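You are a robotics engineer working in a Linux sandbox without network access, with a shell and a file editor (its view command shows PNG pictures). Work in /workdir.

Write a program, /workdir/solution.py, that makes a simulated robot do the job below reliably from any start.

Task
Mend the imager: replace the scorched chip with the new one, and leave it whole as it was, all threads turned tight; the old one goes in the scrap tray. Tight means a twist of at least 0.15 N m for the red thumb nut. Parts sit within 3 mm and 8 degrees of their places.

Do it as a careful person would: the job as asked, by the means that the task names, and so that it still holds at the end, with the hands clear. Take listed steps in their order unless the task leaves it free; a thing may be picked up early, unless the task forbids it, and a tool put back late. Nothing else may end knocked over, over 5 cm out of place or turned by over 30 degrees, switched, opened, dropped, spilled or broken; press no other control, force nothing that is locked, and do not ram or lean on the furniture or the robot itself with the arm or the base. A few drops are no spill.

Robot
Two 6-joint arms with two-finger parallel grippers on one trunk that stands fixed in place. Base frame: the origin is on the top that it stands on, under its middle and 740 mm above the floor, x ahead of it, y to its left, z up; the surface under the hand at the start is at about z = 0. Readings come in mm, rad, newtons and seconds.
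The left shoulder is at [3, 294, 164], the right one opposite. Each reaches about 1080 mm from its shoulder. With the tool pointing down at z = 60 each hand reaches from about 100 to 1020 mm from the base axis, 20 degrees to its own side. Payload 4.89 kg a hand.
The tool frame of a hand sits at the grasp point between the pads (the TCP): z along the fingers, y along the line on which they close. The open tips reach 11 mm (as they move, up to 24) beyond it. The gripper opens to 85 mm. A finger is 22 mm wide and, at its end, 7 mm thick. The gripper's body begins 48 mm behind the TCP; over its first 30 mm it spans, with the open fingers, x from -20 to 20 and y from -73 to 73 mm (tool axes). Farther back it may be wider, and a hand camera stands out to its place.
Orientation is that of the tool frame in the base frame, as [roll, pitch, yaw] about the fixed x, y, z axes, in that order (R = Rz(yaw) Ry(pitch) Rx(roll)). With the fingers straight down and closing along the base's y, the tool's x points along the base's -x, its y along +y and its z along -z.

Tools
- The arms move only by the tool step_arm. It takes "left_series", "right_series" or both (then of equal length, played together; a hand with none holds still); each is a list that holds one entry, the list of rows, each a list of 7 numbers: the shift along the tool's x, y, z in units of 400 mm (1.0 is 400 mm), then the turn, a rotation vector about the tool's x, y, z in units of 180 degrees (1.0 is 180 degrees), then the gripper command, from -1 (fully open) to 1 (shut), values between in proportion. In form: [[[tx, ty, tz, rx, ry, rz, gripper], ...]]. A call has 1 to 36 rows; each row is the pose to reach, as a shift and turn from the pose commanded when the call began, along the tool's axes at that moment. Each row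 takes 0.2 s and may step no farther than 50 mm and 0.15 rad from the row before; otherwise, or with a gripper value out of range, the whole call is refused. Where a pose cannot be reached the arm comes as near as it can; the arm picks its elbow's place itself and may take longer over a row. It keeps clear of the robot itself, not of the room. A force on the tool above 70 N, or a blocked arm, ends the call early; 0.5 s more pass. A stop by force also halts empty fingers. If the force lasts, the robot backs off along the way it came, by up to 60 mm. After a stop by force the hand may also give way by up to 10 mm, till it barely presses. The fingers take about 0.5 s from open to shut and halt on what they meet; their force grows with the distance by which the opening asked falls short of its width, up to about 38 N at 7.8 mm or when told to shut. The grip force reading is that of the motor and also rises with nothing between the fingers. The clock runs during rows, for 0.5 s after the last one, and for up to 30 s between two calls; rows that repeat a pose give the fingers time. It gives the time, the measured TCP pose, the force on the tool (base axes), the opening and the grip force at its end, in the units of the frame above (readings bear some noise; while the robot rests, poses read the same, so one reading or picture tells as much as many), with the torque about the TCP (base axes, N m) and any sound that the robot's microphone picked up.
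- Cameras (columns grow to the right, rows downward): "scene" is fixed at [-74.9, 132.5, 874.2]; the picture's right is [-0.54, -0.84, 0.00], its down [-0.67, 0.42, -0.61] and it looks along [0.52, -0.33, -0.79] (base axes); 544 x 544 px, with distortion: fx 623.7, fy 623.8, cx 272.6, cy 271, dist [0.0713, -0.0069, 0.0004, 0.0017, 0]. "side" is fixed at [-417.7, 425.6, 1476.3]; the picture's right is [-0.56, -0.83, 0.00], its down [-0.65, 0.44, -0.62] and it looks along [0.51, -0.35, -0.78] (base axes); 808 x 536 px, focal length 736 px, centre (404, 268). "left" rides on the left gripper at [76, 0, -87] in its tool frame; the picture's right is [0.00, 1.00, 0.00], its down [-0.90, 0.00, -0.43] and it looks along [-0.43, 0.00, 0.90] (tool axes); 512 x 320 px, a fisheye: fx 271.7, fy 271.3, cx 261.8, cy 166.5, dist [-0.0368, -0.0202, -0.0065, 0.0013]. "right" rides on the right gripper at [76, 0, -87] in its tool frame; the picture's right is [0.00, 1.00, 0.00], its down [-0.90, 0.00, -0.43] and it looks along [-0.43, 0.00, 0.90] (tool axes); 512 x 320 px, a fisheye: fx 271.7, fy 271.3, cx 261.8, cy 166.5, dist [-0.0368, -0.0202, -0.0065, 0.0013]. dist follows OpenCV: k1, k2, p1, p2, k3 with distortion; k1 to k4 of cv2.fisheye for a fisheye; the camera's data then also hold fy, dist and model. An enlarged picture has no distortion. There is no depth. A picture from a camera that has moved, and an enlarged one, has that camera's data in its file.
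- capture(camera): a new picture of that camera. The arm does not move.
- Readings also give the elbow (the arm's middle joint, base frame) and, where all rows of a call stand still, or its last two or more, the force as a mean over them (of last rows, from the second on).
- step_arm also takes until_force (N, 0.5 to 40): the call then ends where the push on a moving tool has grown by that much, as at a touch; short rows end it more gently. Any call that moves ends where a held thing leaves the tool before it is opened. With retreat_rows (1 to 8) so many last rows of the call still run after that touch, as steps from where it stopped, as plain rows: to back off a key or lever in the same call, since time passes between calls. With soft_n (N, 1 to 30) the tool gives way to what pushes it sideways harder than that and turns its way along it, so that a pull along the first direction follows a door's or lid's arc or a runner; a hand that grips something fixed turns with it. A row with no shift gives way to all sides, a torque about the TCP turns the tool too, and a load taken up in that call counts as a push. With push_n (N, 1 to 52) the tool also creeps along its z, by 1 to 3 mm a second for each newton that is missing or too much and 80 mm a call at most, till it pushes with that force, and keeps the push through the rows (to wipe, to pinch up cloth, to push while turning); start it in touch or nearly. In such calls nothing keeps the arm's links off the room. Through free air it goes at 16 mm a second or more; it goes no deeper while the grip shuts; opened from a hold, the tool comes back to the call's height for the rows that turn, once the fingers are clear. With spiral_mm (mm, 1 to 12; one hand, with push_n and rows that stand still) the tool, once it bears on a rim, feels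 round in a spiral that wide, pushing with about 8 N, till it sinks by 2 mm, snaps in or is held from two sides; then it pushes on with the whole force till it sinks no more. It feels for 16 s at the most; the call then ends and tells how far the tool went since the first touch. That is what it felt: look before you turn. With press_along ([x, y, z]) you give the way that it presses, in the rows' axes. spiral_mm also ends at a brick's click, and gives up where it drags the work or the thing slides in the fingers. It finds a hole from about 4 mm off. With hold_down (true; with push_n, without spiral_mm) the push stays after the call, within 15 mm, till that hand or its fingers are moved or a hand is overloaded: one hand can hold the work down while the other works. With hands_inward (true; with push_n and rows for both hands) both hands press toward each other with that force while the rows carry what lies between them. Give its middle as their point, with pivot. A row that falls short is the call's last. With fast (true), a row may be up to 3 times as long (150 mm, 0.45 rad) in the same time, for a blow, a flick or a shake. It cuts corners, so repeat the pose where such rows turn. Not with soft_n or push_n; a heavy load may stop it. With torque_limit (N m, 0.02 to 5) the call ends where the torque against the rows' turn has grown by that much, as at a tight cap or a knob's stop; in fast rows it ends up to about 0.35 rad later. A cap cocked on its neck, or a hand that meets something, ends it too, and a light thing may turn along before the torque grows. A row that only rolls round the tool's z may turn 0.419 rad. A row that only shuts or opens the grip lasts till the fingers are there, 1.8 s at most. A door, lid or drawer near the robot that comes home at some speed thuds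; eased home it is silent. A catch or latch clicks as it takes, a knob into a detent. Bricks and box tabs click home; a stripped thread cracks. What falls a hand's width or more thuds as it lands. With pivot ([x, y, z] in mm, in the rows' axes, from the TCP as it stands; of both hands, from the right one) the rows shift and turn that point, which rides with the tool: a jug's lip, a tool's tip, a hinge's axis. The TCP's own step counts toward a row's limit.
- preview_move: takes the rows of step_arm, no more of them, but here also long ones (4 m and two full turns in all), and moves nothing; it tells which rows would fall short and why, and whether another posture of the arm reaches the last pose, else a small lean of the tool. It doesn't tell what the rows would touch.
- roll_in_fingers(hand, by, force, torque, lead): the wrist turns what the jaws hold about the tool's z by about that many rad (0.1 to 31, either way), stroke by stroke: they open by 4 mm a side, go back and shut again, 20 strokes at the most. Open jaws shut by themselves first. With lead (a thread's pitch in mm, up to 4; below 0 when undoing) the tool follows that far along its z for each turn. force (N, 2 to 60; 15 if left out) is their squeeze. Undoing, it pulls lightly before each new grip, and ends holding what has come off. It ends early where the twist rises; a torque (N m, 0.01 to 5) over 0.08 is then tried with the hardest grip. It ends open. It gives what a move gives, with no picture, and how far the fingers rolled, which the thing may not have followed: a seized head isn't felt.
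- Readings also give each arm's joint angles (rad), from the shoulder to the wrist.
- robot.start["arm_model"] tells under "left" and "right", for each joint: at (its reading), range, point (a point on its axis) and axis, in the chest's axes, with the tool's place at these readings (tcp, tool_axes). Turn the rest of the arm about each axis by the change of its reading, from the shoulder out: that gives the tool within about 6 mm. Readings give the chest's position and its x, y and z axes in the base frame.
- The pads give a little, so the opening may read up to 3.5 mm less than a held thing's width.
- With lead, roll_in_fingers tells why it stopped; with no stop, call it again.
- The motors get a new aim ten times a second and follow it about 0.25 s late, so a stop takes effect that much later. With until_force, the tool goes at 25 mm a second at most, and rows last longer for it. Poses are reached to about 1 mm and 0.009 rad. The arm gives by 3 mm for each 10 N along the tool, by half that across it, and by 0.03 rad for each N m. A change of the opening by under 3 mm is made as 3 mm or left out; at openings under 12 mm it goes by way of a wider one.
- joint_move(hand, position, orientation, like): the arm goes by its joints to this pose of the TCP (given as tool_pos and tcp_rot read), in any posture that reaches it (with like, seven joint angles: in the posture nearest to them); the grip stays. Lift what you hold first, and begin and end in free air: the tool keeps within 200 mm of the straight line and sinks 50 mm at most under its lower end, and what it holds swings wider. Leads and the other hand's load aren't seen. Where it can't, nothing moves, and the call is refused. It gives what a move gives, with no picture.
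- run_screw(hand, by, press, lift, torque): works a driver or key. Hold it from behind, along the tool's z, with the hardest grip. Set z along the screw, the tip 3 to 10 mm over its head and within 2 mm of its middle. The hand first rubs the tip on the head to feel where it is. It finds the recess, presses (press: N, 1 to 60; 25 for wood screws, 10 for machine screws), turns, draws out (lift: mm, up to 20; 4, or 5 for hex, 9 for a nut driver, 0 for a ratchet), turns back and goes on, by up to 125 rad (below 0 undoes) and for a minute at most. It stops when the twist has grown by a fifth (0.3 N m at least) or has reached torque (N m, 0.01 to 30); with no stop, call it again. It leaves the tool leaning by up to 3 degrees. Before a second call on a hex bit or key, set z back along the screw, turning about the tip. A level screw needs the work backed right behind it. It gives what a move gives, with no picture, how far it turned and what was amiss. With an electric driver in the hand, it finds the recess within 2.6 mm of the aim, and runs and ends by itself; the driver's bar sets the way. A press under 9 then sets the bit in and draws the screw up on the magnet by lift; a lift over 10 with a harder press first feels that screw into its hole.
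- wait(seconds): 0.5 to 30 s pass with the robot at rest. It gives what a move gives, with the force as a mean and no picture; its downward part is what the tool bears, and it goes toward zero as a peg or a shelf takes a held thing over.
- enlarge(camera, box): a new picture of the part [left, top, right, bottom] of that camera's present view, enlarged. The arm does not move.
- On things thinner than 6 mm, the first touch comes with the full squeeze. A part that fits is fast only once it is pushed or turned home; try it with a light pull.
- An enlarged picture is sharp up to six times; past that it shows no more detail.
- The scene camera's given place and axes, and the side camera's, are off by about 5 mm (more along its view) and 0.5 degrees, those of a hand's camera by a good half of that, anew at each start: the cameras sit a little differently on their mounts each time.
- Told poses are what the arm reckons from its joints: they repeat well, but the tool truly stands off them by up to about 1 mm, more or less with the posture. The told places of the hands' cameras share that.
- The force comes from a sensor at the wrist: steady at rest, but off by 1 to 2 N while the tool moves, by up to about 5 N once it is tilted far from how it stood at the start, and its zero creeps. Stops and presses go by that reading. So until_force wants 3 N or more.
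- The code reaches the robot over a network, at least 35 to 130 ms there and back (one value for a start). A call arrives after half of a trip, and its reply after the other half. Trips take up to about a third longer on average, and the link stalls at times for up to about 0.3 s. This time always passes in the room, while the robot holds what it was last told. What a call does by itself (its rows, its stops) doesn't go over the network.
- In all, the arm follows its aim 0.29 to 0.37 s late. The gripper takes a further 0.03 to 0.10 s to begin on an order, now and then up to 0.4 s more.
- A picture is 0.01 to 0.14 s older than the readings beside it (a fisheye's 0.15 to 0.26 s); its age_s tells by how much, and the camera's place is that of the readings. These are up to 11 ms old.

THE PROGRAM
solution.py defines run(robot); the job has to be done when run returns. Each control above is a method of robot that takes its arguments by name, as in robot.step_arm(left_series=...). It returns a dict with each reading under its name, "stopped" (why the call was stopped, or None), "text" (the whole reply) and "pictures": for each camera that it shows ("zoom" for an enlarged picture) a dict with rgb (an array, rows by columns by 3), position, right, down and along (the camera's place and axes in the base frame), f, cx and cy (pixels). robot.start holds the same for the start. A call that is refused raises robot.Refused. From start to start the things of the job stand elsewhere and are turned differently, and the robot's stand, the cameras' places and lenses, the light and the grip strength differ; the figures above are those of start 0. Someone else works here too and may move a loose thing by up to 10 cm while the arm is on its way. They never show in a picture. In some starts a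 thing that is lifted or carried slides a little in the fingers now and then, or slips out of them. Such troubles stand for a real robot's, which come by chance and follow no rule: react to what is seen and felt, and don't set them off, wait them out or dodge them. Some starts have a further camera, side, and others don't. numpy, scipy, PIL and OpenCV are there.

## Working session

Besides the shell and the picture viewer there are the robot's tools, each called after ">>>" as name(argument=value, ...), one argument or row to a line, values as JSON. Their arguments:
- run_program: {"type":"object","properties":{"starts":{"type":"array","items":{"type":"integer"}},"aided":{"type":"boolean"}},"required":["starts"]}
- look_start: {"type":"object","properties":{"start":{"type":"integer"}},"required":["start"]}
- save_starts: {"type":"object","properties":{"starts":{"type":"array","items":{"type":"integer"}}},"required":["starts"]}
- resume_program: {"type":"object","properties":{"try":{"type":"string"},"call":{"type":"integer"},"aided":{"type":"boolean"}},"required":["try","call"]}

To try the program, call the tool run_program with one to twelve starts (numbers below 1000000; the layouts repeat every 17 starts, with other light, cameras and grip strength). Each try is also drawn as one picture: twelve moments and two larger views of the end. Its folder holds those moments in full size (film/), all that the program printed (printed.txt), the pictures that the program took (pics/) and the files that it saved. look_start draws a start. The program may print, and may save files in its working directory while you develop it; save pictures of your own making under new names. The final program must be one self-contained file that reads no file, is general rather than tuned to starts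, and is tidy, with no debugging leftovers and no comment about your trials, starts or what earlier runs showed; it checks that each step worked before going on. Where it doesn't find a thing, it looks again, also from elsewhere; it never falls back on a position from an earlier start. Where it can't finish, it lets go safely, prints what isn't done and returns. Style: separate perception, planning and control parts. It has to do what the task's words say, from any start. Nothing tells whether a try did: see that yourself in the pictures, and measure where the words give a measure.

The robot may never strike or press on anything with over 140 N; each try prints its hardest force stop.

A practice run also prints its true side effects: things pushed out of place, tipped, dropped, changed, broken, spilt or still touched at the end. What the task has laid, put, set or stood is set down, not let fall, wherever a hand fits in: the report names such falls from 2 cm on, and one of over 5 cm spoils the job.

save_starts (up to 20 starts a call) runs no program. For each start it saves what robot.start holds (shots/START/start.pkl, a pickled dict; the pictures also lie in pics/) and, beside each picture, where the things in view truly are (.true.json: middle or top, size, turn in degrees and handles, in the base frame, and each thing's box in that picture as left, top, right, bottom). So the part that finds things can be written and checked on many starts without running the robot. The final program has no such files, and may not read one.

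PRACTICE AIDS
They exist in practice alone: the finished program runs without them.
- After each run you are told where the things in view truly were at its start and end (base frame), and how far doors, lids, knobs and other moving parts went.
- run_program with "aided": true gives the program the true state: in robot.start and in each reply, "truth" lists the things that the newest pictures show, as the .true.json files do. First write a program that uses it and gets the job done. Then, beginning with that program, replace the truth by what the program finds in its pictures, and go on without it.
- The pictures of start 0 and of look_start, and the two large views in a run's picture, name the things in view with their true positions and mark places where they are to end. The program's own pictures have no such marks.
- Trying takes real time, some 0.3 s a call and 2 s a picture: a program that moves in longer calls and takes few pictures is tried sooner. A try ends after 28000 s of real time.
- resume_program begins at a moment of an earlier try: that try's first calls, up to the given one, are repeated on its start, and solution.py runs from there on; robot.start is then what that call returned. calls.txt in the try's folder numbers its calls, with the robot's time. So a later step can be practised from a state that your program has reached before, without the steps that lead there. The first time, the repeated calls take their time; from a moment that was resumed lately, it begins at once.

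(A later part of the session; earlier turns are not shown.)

>>> run_program(
  starts=[3,4,6,7,8,9,11,12,13,16,18,17],
  aided=true,
)

```text
start 3: the program ran to its end; ended at 38 s after 22 calls; force stops 0; side effects: none; picture: runs/018_start3/film.png
truly, at the start (base frame, mm): new chip middle [174.0, -108.0, 10.0], turned 105.0 degrees; chip driver board middle [242.0, -182.0, 76.0], turned -45.0 degrees; backing plate middle [242.0, -182.0, 76.0], turned -45.0 degrees; finned chip cooler middle [242.0, -182.0, 90.0], turned -45.0 degrees; red thumb nut middle [216.0, -156.0, 101.0], turned -45.0 degrees; red thumb nut middle [268.0, -209.0, 101.0], turned -45.0 degrees; scrap tray top [449.0, -308.0, 4.0], turned -45.0 degrees; imager leaflet middle [360.0, 95.0, 133.0], turned -37.0 degrees; scrap tray middle [449.0, -308.0, 13.0], turned -45.0 degrees; chip carrier middle [346.0, -382.0, 6.0], turned -45.0 degrees
truly, at the end (base frame, mm): new chip middle [174.0, -108.0, 10.0], turned 105.0 degrees; chip driver board middle [242.0, -182.0, 76.0], turned -45.0 degrees; backing plate middle [242.0, -182.0, 76.0], turned -45.0 degrees; finned chip cooler middle [242.0, -182.0, 90.0], turned -45.0 degrees; red thumb nut middle [216.0, -156.0, 101.0], turned -45.0 degrees; red thumb nut middle [268.0, -209.0, 101.0], turned -45.0 degrees; scrap tray top [449.0, -308.0, 4.0], turned -45.0 degrees; chip carrier middle [346.0, -382.0, 6.0], turned -45.0 degrees; scrap tray middle [449.0, -308.0, 13.0], turned -45.0 degrees; imager leaflet middle [360.0, 95.0, 133.0], turned -37.0 degrees
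arm.reaches([raised(self.arm.aim, 30), tool]):
       ~~~~~~~~~~~~~~~~^^^^^^^^^^^^^^^^^^^^^^^^^^^^^^^^^^
  File "solution.py", line 1072, in reaches
    return "every row is in reach" in self.robot.preview_move(**self._series(path))
                                      ~~~~~~~~~~~~~~~~~~~~~~~^^^^^^^^^^^^^^^^^^^^^^
  File "solution.py", line 1620, in call
    if n == 'preview_move' and 'every row is in reach' not in r: _log('preview no', r[:230].replace(chr(10), ' | '))
                                                                                    ~^^^^^^
KeyError: slice(None, 230, None)

start 4: the program ran to its end; ended at 38 s after 22 calls; force stops 0; side effects: none; picture: runs/018_start4/film.png
truly, at the start (base frame, mm): new chip middle [179.0, -55.0, 5.0], turned 63.0 degrees; chip driver board middle [342.0, -100.0, 76.0], turned -90.0 degrees; backing plate middle [342.0, -100.0, 76.0], turned -90.0 degrees; finned chip cooler middle [342.0, -100.0, 90.0], turned -90.0 degrees; red thumb nut middle [342.0, -63.0, 101.0], turned -90.0 degrees; red thumb nut middle [342.0, -137.0, 101.0], turned -90.0 degrees; scrap tray top [388.0, -273.0, 4.0], turned -112.0 degrees; imager leaflet middle [616.0, 36.0, 133.0], turned -98.0 degrees; scrap tray middle [388.0, -273.0, 13.0], turned -112.0 degrees; chip carrier middle [275.0, -315.0, 6.0], turned -90.0 degrees
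truly, at the end (base frame, mm): new chip middle [179.0, -55.0, 5.0], turned 63.0 degrees; chip driver board middle [342.0, -100.0, 76.0], turned -90.0 degrees; backing plate middle [342.0, -100.0, 76.0], turned -90.0 degrees; finned chip cooler middle [342.0, -100.0, 90.0], turned -90.0 degrees; red thumb nut middle [342.0, -63.0, 101.0], turned -90.0 degrees; red thumb nut middle [342.0, -137.0, 101.0], turned -90.0 degrees; scrap tray top [388.0, -273.0, 4.0], turned -112.0 degrees; scrap tray middle [388.0, -273.0, 13.0], turned -112.0 degrees; chip carrier middle [275.0, -315.0, 6.0], turned -90.0 degrees; imager leaflet middle [616.0, 36.0, 133.0], turned -98.0 degrees
arm.reaches([raised(self.arm.aim, 30), tool]):
       ~~~~~~~~~~~~~~~~^^^^^^^^^^^^^^^^^^^^^^^^^^^^^^^^^^
  File "solution.py", line 1072, in reaches
    return "every row is in reach" in self.robot.preview_move(**self._series(path))
                                      ~~~~~~~~~~~~~~~~~~~~~~~^^^^^^^^^^^^^^^^^^^^^^
  File "solution.py", line 1620, in call
    if n == 'preview_move' and 'every row is in reach' not in r: _log('preview no', r[:230].replace(chr(10), ' | '))
                                                                                    ~^^^^^^
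KeyError: slice(None, 230, None)

start 6: the program ran to its end; ended at 37 s after 22 calls; force stops 0; side effects: none; picture: runs/018_start6/film.png
truly, at the start (base frame, mm): new chip middle [250.0, -391.0, 11.0], turned 85.0 degrees; chip driver board middle [242.0, -112.0, 76.0], turned -45.0 degrees; backing plate middle [242.0, -112.0, 76.0], turned -45.0 degrees; finned chip cooler middle [242.0, -112.0, 90.0], turned -45.0 degrees; red thumb nut middle [216.0, -86.0, 101.0], turned -45.0 degrees; red thumb nut middle [268.0, -138.0, 101.0], turned -45.0 degrees; scorched chip middle [242.0, -112.0, 57.0], turned -45.0 degrees; scrap tray top [449.0, -237.0, 4.0], turned -45.0 degrees; imager leaflet middle [478.0, 73.0, 133.0], turned -52.0 degrees; scrap tray middle [449.0, -237.0, 13.0], turned -45.0 degrees
truly, at the end (base frame, mm): new chip middle [250.0, -391.0, 11.0], turned 85.0 degrees; chip driver board middle [242.0, -112.0, 76.0], turned -45.0 degrees; backing plate middle [242.0, -112.0, 76.0], turned -45.0 degrees; finned chip cooler middle [242.0, -112.0, 90.0], turned -45.0 degrees; red thumb nut middle [216.0, -86.0, 101.0], turned -45.0 degrees; red thumb nut middle [268.0, -138.0, 101.0], turned -45.0 degrees; scorched chip middle [242.0, -112.0, 57.0], turned -45.0 degrees; scrap tray top [449.0, -237.0, 4.0], turned -45.0 degrees; chip carrier middle [227.0, -350.0, 6.0], turned -47.0 degrees; scrap tray middle [449.0, -237.0, 13.0], turned -45.0 degrees; imager leaflet middle [478.0, 73.0, 133.0], turned -52.0 degrees
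arm.reaches([raised(self.arm.aim, 30), tool]):
       ~~~~~~~~~~~~~~~~^^^^^^^^^^^^^^^^^^^^^^^^^^^^^^^^^^
  File "solution.py", line 1072, in reaches
    return "every row is in reach" in self.robot.preview_move(**self._series(path))
                                      ~~~~~~~~~~~~~~~~~~~~~~~^^^^^^^^^^^^^^^^^^^^^^
  File "solution.py", line 1620, in call
    if n == 'preview_move' and 'every row is in reach' not in r: _log('preview no', r[:230].replace(chr(10), ' | '))
                                                                                    ~^^^^^^
KeyError: slice(None, 230, None)

start 7: the program ran to its end; ended at 39 s after 22 calls; force stops 0; side effects: none; picture: runs/018_start7/film.png
truly, at the start (base frame, mm): new chip middle [254.0, -403.0, 5.0], turned 146.0 degrees; chip driver board middle [242.0, -182.0, 76.0], turned -45.0 degrees; backing plate middle [242.0, -182.0, 76.0], turned -45.0 degrees; finned chip cooler middle [242.0, -182.0, 90.0], turned -45.0 degrees; red thumb nut middle [216.0, -156.0, 101.0], turned -45.0 degrees; red thumb nut middle [268.0, -209.0, 101.0], turned -45.0 degrees; scorched chip middle [242.0, -182.0, 57.0], turned -45.0 degrees; scrap tray top [387.0, -264.0, 4.0], turned -32.0 degrees; imager leaflet middle [377.0, 33.0, 133.0], turned -46.0 degrees; chip carrier middle [346.0, -382.0, 6.0], turned -45.0 degrees; scrap tray middle [387.0, -264.0, 13.0], turned -32.0 degrees
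truly, at the end (base frame, mm): new chip middle [254.0, -403.0, 5.0], turned 146.0 degrees; chip driver board middle [242.0, -182.0, 76.0], turned -45.0 degrees; backing plate middle [242.0, -182.0, 76.0], turned -45.0 degrees; finned chip cooler middle [242.0, -182.0, 90.0], turned -45.0 degrees; red thumb nut middle [216.0, -156.0, 101.0], turned -45.0 degrees; red thumb nut middle [268.0, -209.0, 101.0], turned -45.0 degrees; scorched chip middle [242.0, -182.0, 57.0], turned -45.0 degrees; scrap tray top [387.0, -264.0, 4.0], turned -32.0 degrees; scrap tray middle [387.0, -264.0, 13.0], turned -32.0 degrees; imager leaflet middle [377.0, 33.0, 133.0], turned -46.0 degrees; chip carrier middle [346.0, -382.0, 6.0], turned -45.0 degrees
arm.reaches([raised(self.arm.aim, 30), tool]):
       ~~~~~~~~~~~~~~~~^^^^^^^^^^^^^^^^^^^^^^^^^^^^^^^^^^
  File "solution.py", line 1072, in reaches
    return "every row is in reach" in self.robot.preview_move(**self._series(path))
                                      ~~~~~~~~~~~~~~~~~~~~~~~^^^^^^^^^^^^^^^^^^^^^^
  File "solution.py", line 1620, in call
    if n == 'preview_move' and 'every row is in reach' not in r: _log('preview no', r[:230].replace(chr(10), ' | '))
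                                                                                    ~^^^^^^
KeyError: slice(None, 230, None)

start 8: the program ran to its end; ended at 38 s after 22 calls; force stops 0; side effects: none; picture: runs/018_start8/film.png
truly, at the start (base frame, mm): new chip middle [123.0, -272.0, 5.0], turned 160.0 degrees; contact frame middle [206.0, -147.0, 66.0], turned -45.0 degrees; chip driver board middle [206.0, -147.0, 76.0], turned -45.0 degrees; backing plate middle [206.0, -147.0, 76.0], turned -45.0 degrees; finned chip cooler middle [206.0, -147.0, 90.0], turned -45.0 degrees; red thumb nut middle [180.0, -121.0, 101.0], turned -45.0 degrees; red thumb nut middle [233.0, -173.0, 101.0], turned -45.0 degrees; scorched chip middle [206.0, -147.0, 57.0], turned -45.0 degrees; scrap tray top [414.0, -272.0, 4.0], turned -45.0 degrees; imager leaflet middle [443.0, 13.0, 133.0], turned -59.0 degrees; scrap tray middle [414.0, -272.0, 13.0], turned -45.0 degrees
truly, at the end (base frame, mm): new chip middle [123.0, -272.0, 5.0], turned 160.0 degrees; contact frame middle [206.0, -147.0, 66.0], turned -45.0 degrees; chip driver board middle [206.0, -147.0, 76.0], turned -45.0 degrees; backing plate middle [206.0, -147.0, 76.0], turned -45.0 degrees; finned chip cooler middle [206.0, -147.0, 90.0], turned -45.0 degrees; red thumb nut middle [180.0, -121.0, 101.0], turned -45.0 degrees; red thumb nut middle [233.0, -173.0, 101.0], turned -45.0 degrees; scorched chip middle [206.0, -147.0, 57.0], turned -45.0 degrees; scrap tray top [414.0, -272.0, 4.0], turned -45.0 degrees; chip carrier middle [311.0, -347.0, 6.0], turned -45.0 degrees; imager leaflet middle [443.0, 13.0, 133.0], turned -59.0 degrees; scrap tray middle [414.0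, -272.0, 13.0], turned -45.0 degrees
arm.reaches([raised(self.arm.aim, 30), tool]):
       ~~~~~~~~~~~~~~~~^^^^^^^^^^^^^^^^^^^^^^^^^^^^^^^^^^
  File "solution.py", line 1072, in reaches
    return "every row is in reach" in self.robot.preview_move(**self._series(path))
                                      ~~~~~~~~~~~~~~~~~~~~~~~^^^^^^^^^^^^^^^^^^^^^^
  File "solution.py", line 1620, in call
    if n == 'preview_move' and 'every row is in reach' not in r: _log('preview no', r[:230].replace(chr(10), ' | '))
                                                                                    ~^^^^^^
KeyError: slice(None, 230, None)

start 9: the program ran to its end; ended at 37 s after 22 calls; force stops 0; side effects: none; picture: runs/018_start9/film.png
truly, at the start (base frame, mm): new chip middle [222.0, -331.0, 5.0], turned 100.0 degrees; chip driver board middle [242.0, -182.0, 76.0], turned -45.0 degrees; backing plate middle [242.0, -182.0, 76.0], turned -45.0 degrees; finned chip cooler middle [242.0, -182.0, 90.0], turned -45.0 degrees; red thumb nut middle [216.0, -156.0, 101.0], turned -45.0 degrees; red thumb nut middle [268.0, -209.0, 101.0], turned -45.0 degrees; scrap tray top [449.0, -308.0, 4.0], turned -45.0 degrees; imager leaflet middle [398.0, 57.0, 133.0], turned -32.0 degrees; chip carrier middle [346.0, -382.0, 6.0], turned -45.0 degrees; scrap tray middle [449.0, -308.0, 13.0], turned -45.0 degrees
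truly, at the end (base frame, mm): new chip middle [222.0, -331.0, 5.0], turned 100.0 degrees; chip driver board middle [242.0, -182.0, 76.0], turned -45.0 degrees; backing plate middle [242.0, -182.0, 76.0], turned -45.0 degrees; finned chip cooler middle [242.0, -182.0, 90.0], turned -45.0 degrees; red thumb nut middle [216.0, -156.0, 101.0], turned -45.0 degrees; red thumb nut middle [268.0, -209.0, 101.0], turned -45.0 degrees; scrap tray top [449.0, -308.0, 4.0], turned -45.0 degrees; chip carrier middle [346.0, -382.0, 6.0], turned -45.0 degrees; imager leaflet middle [398.0, 57.0, 133.0], turned -32.0 degrees; scrap tray middle [449.0, -308.0, 13.0], turned -45.0 degrees
arm.reaches([raised(self.arm.aim, 30), tool]):
       ~~~~~~~~~~~~~~~~^^^^^^^^^^^^^^^^^^^^^^^^^^^^^^^^^^
  File "solution.py", line 1072, in reaches
    return "every row is in reach" in self.robot.preview_move(**self._series(path))
                                      ~~~~~~~~~~~~~~~~~~~~~~~^^^^^^^^^^^^^^^^^^^^^^
  File "solution.py", line 1620, in call
    if n == 'preview_move' and 'every row is in reach' not in r: _log('preview no', r[:230].replace(chr(10), ' | '))
                                                                                    ~^^^^^^
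KeyError: slice(None, 230, None)

start 11: the program ran to its end; ended at 38 s after 22 calls; force stops 0; side effects: none; picture: runs/018_start11/film.png
truly, at the start (base frame, mm): new chip middle [411.0, -457.0, 5.0], turned 115.0 degrees; chip driver board middle [242.0, -182.0, 76.0], turned -45.0 degrees; backing plate middle [242.0, -182.0, 76.0], turned -45.0 degrees; finned chip cooler middle [242.0, -182.0, 90.0], turned -45.0 degrees; red thumb nut middle [216.0, -156.0, 101.0], turned -45.0 degrees; red thumb nut middle [268.0, -209.0, 101.0], turned -45.0 degrees; scrap tray top [449.0, -308.0, 4.0], turned -45.0 degrees; imager leaflet middle [302.0, 49.0, 133.0], turned -51.0 degrees; chip carrier middle [346.0, -382.0, 6.0], turned -45.0 degrees; scrap tray middle [449.0, -308.0, 13.0], turned -45.0 degrees
truly, at the end (base frame, mm): new chip middle [411.0, -457.0, 5.0], turned 115.0 degrees; chip driver board middle [242.0, -182.0, 76.0], turned -45.0 degrees; backing plate middle [242.0, -182.0, 76.0], turned -45.0 degrees; finned chip cooler middle [242.0, -182.0, 90.0], turned -45.0 degrees; red thumb nut middle [216.0, -156.0, 101.0], turned -45.0 degrees; red thumb nut middle [268.0, -209.0, 101.0], turned -45.0 degrees; scrap tray top [449.0, -308.0, 4.0], turned -45.0 degrees; imager leaflet middle [302.0, 49.0, 133.0], turned -51.0 degrees; chip carrier middle [346.0, -382.0, 6.0], turned -45.0 degrees; scrap tray middle [449.0, -308.0, 13.0], turned -45.0 degrees
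arm.reaches([raised(self.arm.aim, 30), tool]):
       ~~~~~~~~~~~~~~~~^^^^^^^^^^^^^^^^^^^^^^^^^^^^^^^^^^
  File "solution.py", line 1072, in reaches
    return "every row is in reach" in self.robot.preview_move(**self._series(path))
                                      ~~~~~~~~~~~~~~~~~~~~~~~^^^^^^^^^^^^^^^^^^^^^^
  File "solution.py", line 1620, in call
    if n == 'preview_move' and 'every row is in reach' not in r: _log('preview no', r[:230].replace(chr(10), ' | '))
                                                                                    ~^^^^^^
KeyError: slice(None, 230, None)

start 12: the program ran to its end; ended at 39 s after 22 calls; force stops 0; side effects: none; picture: runs/018_start12/film.png
truly, at the start (base frame, mm): new chip middle [234.0, -338.0, 5.0], turned -101.0 degrees; chip driver board middle [242.0, -182.0, 76.0], turned -45.0 degrees; backing plate middle [242.0, -182.0, 76.0], turned -45.0 degrees; finned chip cooler middle [242.0, -182.0, 90.0], turned -45.0 degrees; red thumb nut middle [216.0, -156.0, 101.0], turned -45.0 degrees; red thumb nut middle [268.0, -209.0, 101.0], turned -45.0 degrees; scrap tray top [449.0, -308.0, 4.0], turned -45.0 degrees; chip carrier middle [346.0, -382.0, 6.0], turned -45.0 degrees; imager leaflet middle [305.0, 86.0, 133.0], turned -46.0 degrees; scrap tray middle [449.0, -308.0, 13.0], turned -45.0 degrees
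truly, at the end (base frame, mm): new chip middle [234.0, -338.0, 5.0], turned -101.0 degrees; chip driver board middle [242.0, -182.0, 76.0], turned -45.0 degrees; backing plate middle [242.0, -182.0, 76.0], turned -45.0 degrees; finned chip cooler middle [242.0, -182.0, 90.0], turned -45.0 degrees; red thumb nut middle [216.0, -156.0, 101.0], turned -45.0 degrees; red thumb nut middle [268.0, -209.0, 101.0], turned -45.0 degrees; scrap tray top [449.0, -308.0, 4.0], turned -45.0 degrees; chip carrier middle [346.0, -382.0, 6.0], turned -45.0 degrees; imager leaflet middle [305.0, 86.0, 133.0], turned -46.0 degrees; scrap tray middle [449.0, -308.0, 13.0], turned -45.0 degrees
arm.reaches([raised(self.arm.aim, 30), tool]):
       ~~~~~~~~~~~~~~~~^^^^^^^^^^^^^^^^^^^^^^^^^^^^^^^^^^
  File "solution.py", line 1072, in reaches
    return "every row is in reach" in self.robot.preview_move(**self._series(path))
                                      ~~~~~~~~~~~~~~~~~~~~~~~^^^^^^^^^^^^^^^^^^^^^^
  File "solution.py", line 1620, in call
    if n == 'preview_move' and 'every row is in reach' not in r: _log('preview no', r[:230].replace(chr(10), ' | '))
                                                                                    ~^^^^^^
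KeyError: slice(None, 230, None)

start 13: the program ran to its end; ended at 38 s after 22 calls; force stops 0; side effects: none; picture: runs/018_start13/film.png
truly, at the start (base frame, mm): new chip middle [214.0, -385.0, 5.0], turned -41.0 degrees; chip driver board middle [242.0, -182.0, 76.0], turned -45.0 degrees; backing plate middle [242.0, -182.0, 76.0], turned -45.0 degrees; finned chip cooler middle [242.0, -182.0, 90.0], turned -45.0 degrees; red thumb nut middle [216.0, -156.0, 101.0], turned -45.0 degrees; red thumb nut middle [268.0, -209.0, 101.0], turned -45.0 degrees; scrap tray top [449.0, -308.0, 4.0], turned -45.0 degrees; imager leaflet middle [324.0, 52.0, 133.0], turned -26.0 degrees; chip carrier middle [346.0, -382.0, 6.0], turned -45.0 degrees; scrap tray middle [449.0, -308.0, 13.0], turned -45.0 degrees
truly, at the end (base frame, mm): new chip middle [214.0, -385.0, 5.0], turned -41.0 degrees; chip driver board middle [242.0, -182.0, 76.0], turned -45.0 degrees; backing plate middle [242.0, -182.0, 76.0], turned -45.0 degrees; finned chip cooler middle [242.0, -182.0, 90.0], turned -45.0 degrees; red thumb nut middle [216.0, -156.0, 101.0], turned -45.0 degrees; red thumb nut middle [268.0, -209.0, 101.0], turned -45.0 degrees; scrap tray top [449.0, -308.0, 4.0], turned -45.0 degrees; imager leaflet middle [324.0, 52.0, 133.0], turned -26.0 degrees; chip carrier middle [346.0, -382.0, 6.0], turned -45.0 degrees; scrap tray middle [449.0, -308.0, 13.0], turned -45.0 degrees
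arm.reaches([raised(self.arm.aim, 30), tool]):
       ~~~~~~~~~~~~~~~~^^^^^^^^^^^^^^^^^^^^^^^^^^^^^^^^^^
  File "solution.py", line 1072, in reaches
    return "every row is in reach" in self.robot.preview_move(**self._series(path))
                                      ~~~~~~~~~~~~~~~~~~~~~~~^^^^^^^^^^^^^^^^^^^^^^
  File "solution.py", line 1620, in call
    if n == 'preview_move' and 'every row is in reach' not in r: _log('preview no', r[:230].replace(chr(10), ' | '))
                                                                                    ~^^^^^^
KeyError: slice(None, 230, None)

start 16: the program ran to its end; ended at 39 s after 22 calls; force stops 0; side effects: none; picture: runs/018_start16/film.png
truly, at the start (base frame, mm): new chip middle [436.0, -447.0, 5.0], turned 3.0 degrees; contact frame middle [242.0, -182.0, 66.0], turned -45.0 degrees; chip driver board middle [242.0, -182.0, 76.0], turned -45.0 degrees; backing plate middle [242.0, -182.0, 76.0], turned -45.0 degrees; finned chip cooler middle [242.0, -182.0, 90.0], turned -45.0 degrees; red thumb nut middle [216.0, -156.0, 101.0], turned -45.0 degrees; red thumb nut middle [268.0, -209.0, 101.0], turned -45.0 degrees; scorched chip middle [242.0, -182.0, 57.0], turned -45.0 degrees; scrap tray top [449.0, -308.0, 4.0], turned -45.0 degrees; imager leaflet middle [329.0, 14.0, 133.0], turned -57.0 degrees; chip carrier middle [346.0, -382.0, 6.0], turned -45.0 degrees; scrap tray middle [449.0, -308.0, 13.0], turned -45.0 degrees
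truly, at the end (base frame, mm): new chip middle [436.0, -447.0, 5.0], turned 3.0 degrees; contact frame middle [242.0, -182.0, 66.0], turned -45.0 degrees; chip driver board middle [242.0, -182.0, 76.0], turned -45.0 degrees; backing plate middle [242.0, -182.0, 76.0], turned -45.0 degrees; finned chip cooler middle [242.0, -182.0, 90.0], turned -45.0 degrees; red thumb nut middle [216.0, -156.0, 101.0], turned -45.0 degrees; red thumb nut middle [268.0, -209.0, 101.0], turned -45.0 degrees; scorched chip middle [242.0, -182.0, 57.0], turned -45.0 degrees; scrap tray top [449.0, -308.0, 4.0], turned -45.0 degrees; imager leaflet middle [329.0, 14.0, 133.0], turned -57.0 degrees; chip carrier middle [346.0, -382.0, 6.0], turned -45.0 degrees; scrap tray middle [449.0, -308.0, 13.0], turned -45.0 degrees
arm.reaches([raised(self.arm.aim, 30), tool]):
       ~~~~~~~~~~~~~~~~^^^^^^^^^^^^^^^^^^^^^^^^^^^^^^^^^^
  File "solution.py", line 1072, in reaches
    return "every row is in reach" in self.robot.preview_move(**self._series(path))
                                      ~~~~~~~~~~~~~~~~~~~~~~~^^^^^^^^^^^^^^^^^^^^^^
  File "solution.py", line 1620, in call
    if n == 'preview_move' and 'every row is in reach' not in r: _log('preview no', r[:230].replace(chr(10), ' | '))
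                                                                                    ~^^^^^^
KeyError: slice(None, 230, None)

start 18: the program ran to its end; ended at 38 s after 22 calls; force stops 0; side effects: none; picture: runs/018_start18/film.png
truly, at the start (base frame, mm): new chip middle [344.0, -358.0, 5.0], turned -83.0 degrees; chip driver board middle [171.0, -112.0, 76.0], turned -45.0 degrees; backing plate middle [171.0, -112.0, 76.0], turned -45.0 degrees; finned chip cooler middle [171.0, -112.0, 90.0], turned -45.0 degrees; red thumb nut middle [145.0, -86.0, 101.0], turned -45.0 degrees; red thumb nut middle [197.0, -138.0, 101.0], turned -45.0 degrees; scrap tray top [378.0, -237.0, 4.0], turned -45.0 degrees; imager leaflet middle [363.0, 44.0, 133.0], turned -52.0 degrees; scrap tray middle [378.0, -237.0, 13.0], turned -45.0 degrees; chip carrier middle [276.0, -311.0, 6.0], turned -45.0 degrees
truly, at the end (base frame, mm): new chip middle [344.0, -358.0, 5.0], turned -83.0 degrees; chip driver board middle [171.0, -112.0, 76.0], turned -45.0 degrees; backing plate middle [171.0, -112.0, 76.0], turned -45.0 degrees; finned chip cooler middle [171.0, -112.0, 90.0], turned -45.0 degrees; red thumb nut middle [145.0, -86.0, 101.0], turned -45.0 degrees; red thumb nut middle [197.0, -138.0, 101.0], turned -45.0 degrees; scrap tray top [378.0, -237.0, 4.0], turned -45.0 degrees; imager leaflet middle [363.0, 44.0, 133.0], turned -52.0 degrees; chip carrier middle [276.0, -311.0, 6.0], turned -45.0 degrees; scrap tray middle [378.0, -237.0, 13.0], turned -45.0 degrees
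arm.reaches([raised(self.arm.aim, 30), tool]):
       ~~~~~~~~~~~~~~~~^^^^^^^^^^^^^^^^^^^^^^^^^^^^^^^^^^
  File "solution.py", line 1072, in reaches
    return "every row is in reach" in self.robot.preview_move(**self._series(path))
                                      ~~~~~~~~~~~~~~~~~~~~~~~^^^^^^^^^^^^^^^^^^^^^^
  File "solution.py", line 1620, in call
    if n == 'preview_move' and 'every row is in reach' not in r: _log('preview no', r[:230].replace(chr(10), ' | '))
                                                                                    ~^^^^^^
KeyError: slice(None, 230, None)

start 17: the program ran to its end; ended at 39 s after 22 calls; force stops 0; side effects: none; picture: runs/018_start17/film.png
truly, at the start (base frame, mm): new chip middle [271.0, -152.0, 9.0], turned 52.0 degrees; chip driver board middle [342.0, -100.0, 76.0], turned -90.0 degrees; backing plate middle [342.0, -100.0, 76.0], turned -90.0 degrees; finned chip cooler middle [342.0, -100.0, 90.0], turned -90.0 degrees; red thumb nut middle [342.0, -63.0, 101.0], turned -90.0 degrees; red thumb nut middle [342.0, -137.0, 101.0], turned -90.0 degrees; scrap tray top [400.0, -335.0, 4.0], turned -90.0 degrees; imager leaflet middle [643.0, -51.0, 133.0], turned -82.0 degrees; scrap tray middle [400.0, -335.0, 13.0], turned -90.0 degrees
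truly, at the end (base frame, mm): new chip middle [271.0, -152.0, 9.0], turned 52.0 degrees; chip driver board middle [342.0, -100.0, 76.0], turned -90.0 degrees; backing plate middle [342.0, -100.0, 76.0], turned -90.0 degrees; finned chip cooler middle [342.0, -100.0, 90.0], turned -90.0 degrees; red thumb nut middle [342.0, -63.0, 101.0], turned -90.0 degrees; red thumb nut middle [342.0, -137.0, 101.0], turned -90.0 degrees; scrap tray top [400.0, -335.0, 4.0], turned -90.0 degrees; chip carrier middle [275.0, -315.0, 6.0], turned -90.0 degrees; scrap tray middle [400.0, -335.0, 13.0], turned -90.0 degrees; imager leaflet middle [643.0, -51.0, 133.0], turned -82.0 degrees
arm.reaches([raised(self.arm.aim, 30), tool]):
       ~~~~~~~~~~~~~~~~^^^^^^^^^^^^^^^^^^^^^^^^^^^^^^^^^^
  File "solution.py", line 1072, in reaches
    return "every row is in reach" in self.robot.preview_move(**self._series(path))
                                      ~~~~~~~~~~~~~~~~~~~~~~~^^^^^^^^^^^^^^^^^^^^^^
  File "solution.py", line 1620, in call
    if n == 'preview_move' and 'every row is in reach' not in r: _log('preview no', r[:230].replace(chr(10), ' | '))
                                                                                    ~^^^^^^
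KeyError: slice(None, 230, None)
```

```bash
cd /workdir; ls; cat dev/wrap.py; cat build.sh; wc -l src/*
```

```text
build.sh
dev
mont.py
pics
runs
shots
solution.py
src
start0
tab.py


# ---- development wrapper ----
import pickle as _pk, time as _tm, traceback as _tb
_LOG = open('log.txt', 'w'); _S = dict(clock=0, truth=[], depth=0, n=0, calls=0); _V = []
def _log(*a): _LOG.write(f"{_S['clock']:6.1f} " + ' ' * _S['depth'] + ' '.join(map(str, a)) + '\n'); _LOG.flush()
def _p(m): return f"[{m[0,3]:.1f} {m[1,3]:.1f} {m[2,3]:.1f} yaw {np.degrees(yaw_of(m)):.0f} tilt {np.degrees(np.arccos(np.clip(abs(m[2,2]),0,1))):.1f}{'v' if m[2,2]<0 else ''}]"
_NAMES = {'thumb nut': 'red thumb nut', 'cooler': 'finned chip cooler', 'driver board': 'chip driver board'}
def _truth(thing, where):
    c = apply(where, thing.shape.centre)
    T = [t for t in _S['truth'] if t['name'] == _NAMES.get(thing.name, thing.name) and 'centre' in t]
    if not T: return ''
    t = min(T, key=lambda t: norm(c - t['centre']))
    return f"err {(c - t['centre']).round(1)} T yaw {t['yaw']} tilt {t['tilt']}"
class _Proxy:
    def __init__(s, r): s._r = r; s.start = r.start; s.Refused = r.Refused
    def __getattr__(s, n):
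        def call(**k):
            r = (_HOOK and _HOOK(s._r, n, k)) or getattr(s._r, n)(**k); _S['calls'] += 1
            _S['clock'] = r.get('clock', _S['clock'])
            if n == 'enlarge': _S['truth'] = r.get('truth') or []
            if n == 'preview_move' and 'every row is in reach' not in r: _log('preview no', r[:230].replace(chr(10), ' | '))
            if n == 'roll_in_fingers': _log('roll', [l for l in r['text'].split('\n') if 'roll' in l or 'twist' in l], r['right_torque'])
            if n == 'step_arm' and (r['stopped'] or 'heard' in r['text'] or 'out of reach' in r['text'] or 'push_n' in k):
                _log('#', _S['calls'], 'STOP', (r['stopped'] or '')[:70], r['right_tool_pos'], 'gap', r['right_finger_gap'], 'F', r['right_wrist_force'], r.get('heard', ''))
            return r
        return call
def _trace(owner, name, before=None, after=None):
    f = getattr(owner, name) if isinstance(owner, type) else owner[name]
    def g(*a, **k):
        if before: _log(name, before(*a, **k))
        _S['depth'] += 1; t0 = _tm.process_time()
        try: r = f(*a, **k)
        except (Mishap, Failure) as e: _log(name, '!!', e); raise
        finally: _S['depth'] -= 1
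        if after: _log(name, '->', after(r, *a, **k), f"cpu {_tm.process_time()-t0:.1f}" if _tm.process_time()-t0 > 3 else '')
        return r
    setattr(owner, name, g) if isinstance(owner, type) else owner.__setitem__(name, g)
_look = Scout.look
def _look2(s, box):
    pic = s.arm.robot.enlarge(camera=s.arm.side, box=box)["pictures"]["zoom"]
    v = View(pic, s.arm.tool, s.arm.gap, s.mount); v.n = len(_V)
    _V.append(dict(pic={k: x for k, x in pic.items() if k != 'rgb'}, tool=s.arm.tool, gap=s.arm.gap, mount=s.mount, truth=_S['truth'], call=_S['calls'], poses=[t.pose for t in s.kit.all]))
    cv2.imwrite(f'w{v.n:03d}.png', pic['rgb'][..., ::-1]); _pk.dump(_V, open('views.pkl', 'wb'))
    return v
Scout.look = _look2
_G = globals()
def _save(job):
    _pk.dump(dict(poses=[t.pose for t in job.kit.all], ground=job.ground.__dict__, mount=job.scout.mount, step=_S['step']), open(f"state{_S['step']:02d}.pkl", 'wb'))
_steps = Job.steps
def _steps2(job):
    def wrapped(k, name, f):
        def g(*a):
            _S['step'] = k; _save(job); _log(f"== {k} {name} call {_S['calls']}"); f(*a)
        return g
    steps = [(name, wrapped(k, name, f), a) for k, (name, f, a) in enumerate(_steps(job))]
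    if _RESUME:
        d = _pk.load(open(f'/workdir/runs/{_RESUME[0]}/state{_RESUME[1]:02d}.pkl', 'rb'))
        for t, p in zip(job.kit.all, d['poses']): t.pose = p
        job.ground.__dict__.update(d['ground']); job.scout.mount = d['mount']; job.arm.opening = job.arm.gap
        steps = steps[_RESUME[1]:_RESUME[2]]
    return steps
Job.steps = _steps2; _RESUME = None
_trace(Scout, 'gauge', after=lambda r, s, t: f"{t.name} {_p(t.pose)} {_truth(t, t.pose)}")
_trace(Scout, 'examine', after=lambda r, s, t, g: f"{t.name} w{len(_V)-1} " + f"{_p(r.pose)} m {r.merit:.2f} {_truth(t, r.pose)}")
_trace(_G, 'search', after=lambda r, v, t, *a: f"{t.name} w{[x.n for x in v]} " + ' '.join(f"{_p(x.pose)} {x.merit:.2f}" for x in r[:1]))
_trace(_G, 'find_in_hand', after=lambda r, v, p, e, *a: f"w{v.n} m {r.merit:.2f} d {(inv(v.hand[1]) @ r.pose @ pose(a[0]) - inv(v.hand[1]) @ e @ pose(a[0]))[:3, 3].round(1)} {turn_of(inv(v.hand[1]) @ r.pose @ inv(e) @ v.hand[1]).round(3)} {_truth(p, r.pose)}")
_trace(_G, 'calibrate', after=lambda r, *a: f"{r[0][:3, 3].round(1)} {turn_of(r[0]).round(4)} {_p(r[1])}")
_trace(Planner, 'choose_grasp', after=lambda h, s, p, *a: f"{h.grip.pinch} turn {h.grip.turn:.1f} tool {_p(h.tool_for(p.pose))} q7 {s.wrist.angle(h.tool_for(p.pose)):.1f}")
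_trace(Planner, 'choose_target', after=lambda t, s, h, *a: f"{_p(t.pose)} {t.in_imager} tool {_p(h.tool_for(t.pose))}")
_trace(Arm, 'pull', after=lambda r, s, *a: f"{r:.1f} z {s.tool[2, 3]}")
_trace(Hand, 'fit', after=lambda r, s, a, t: f"{(s.arm.tool - t)[:3, 3].round(1)} {difference(s.arm.tool, t)[1]:.3f} F {s.arm.force}")
for _n in ('pick', 'put', 'unscrew', 'screw_down', 'tighten', 'reach_round', 'close_on'): _trace(Hand, _n)
_HOOK = None
_run = run
def run(robot):
    try: _run(_Proxy(robot))
    except Exception: _log(_tb.format_exc()); print(_tb.format_exc()[-600:])
    _log('END', _tm.process_time())
#!/bin/bash
# build.sh [extra dev files]: concatenate the sources into solution.py
cd /workdir; cat src/*.py "$@" > solution.py; python3 -m pyflakes solution.py 2>/dev/null; python3 -c "import ast;ast.parse(open('solution.py').read())"; wc -l solution.py
   26 src/00_head.py
  159 src/10_geometry.py
  193 src/20_things.py
  114 src/30_view.py
   76 src/33_ground.py
  256 src/35_fit.py
  218 src/50_planning.py
  101 src/60_arm.py
  301 src/70_skills.py
  154 src/80_job.py
 1598 total
```

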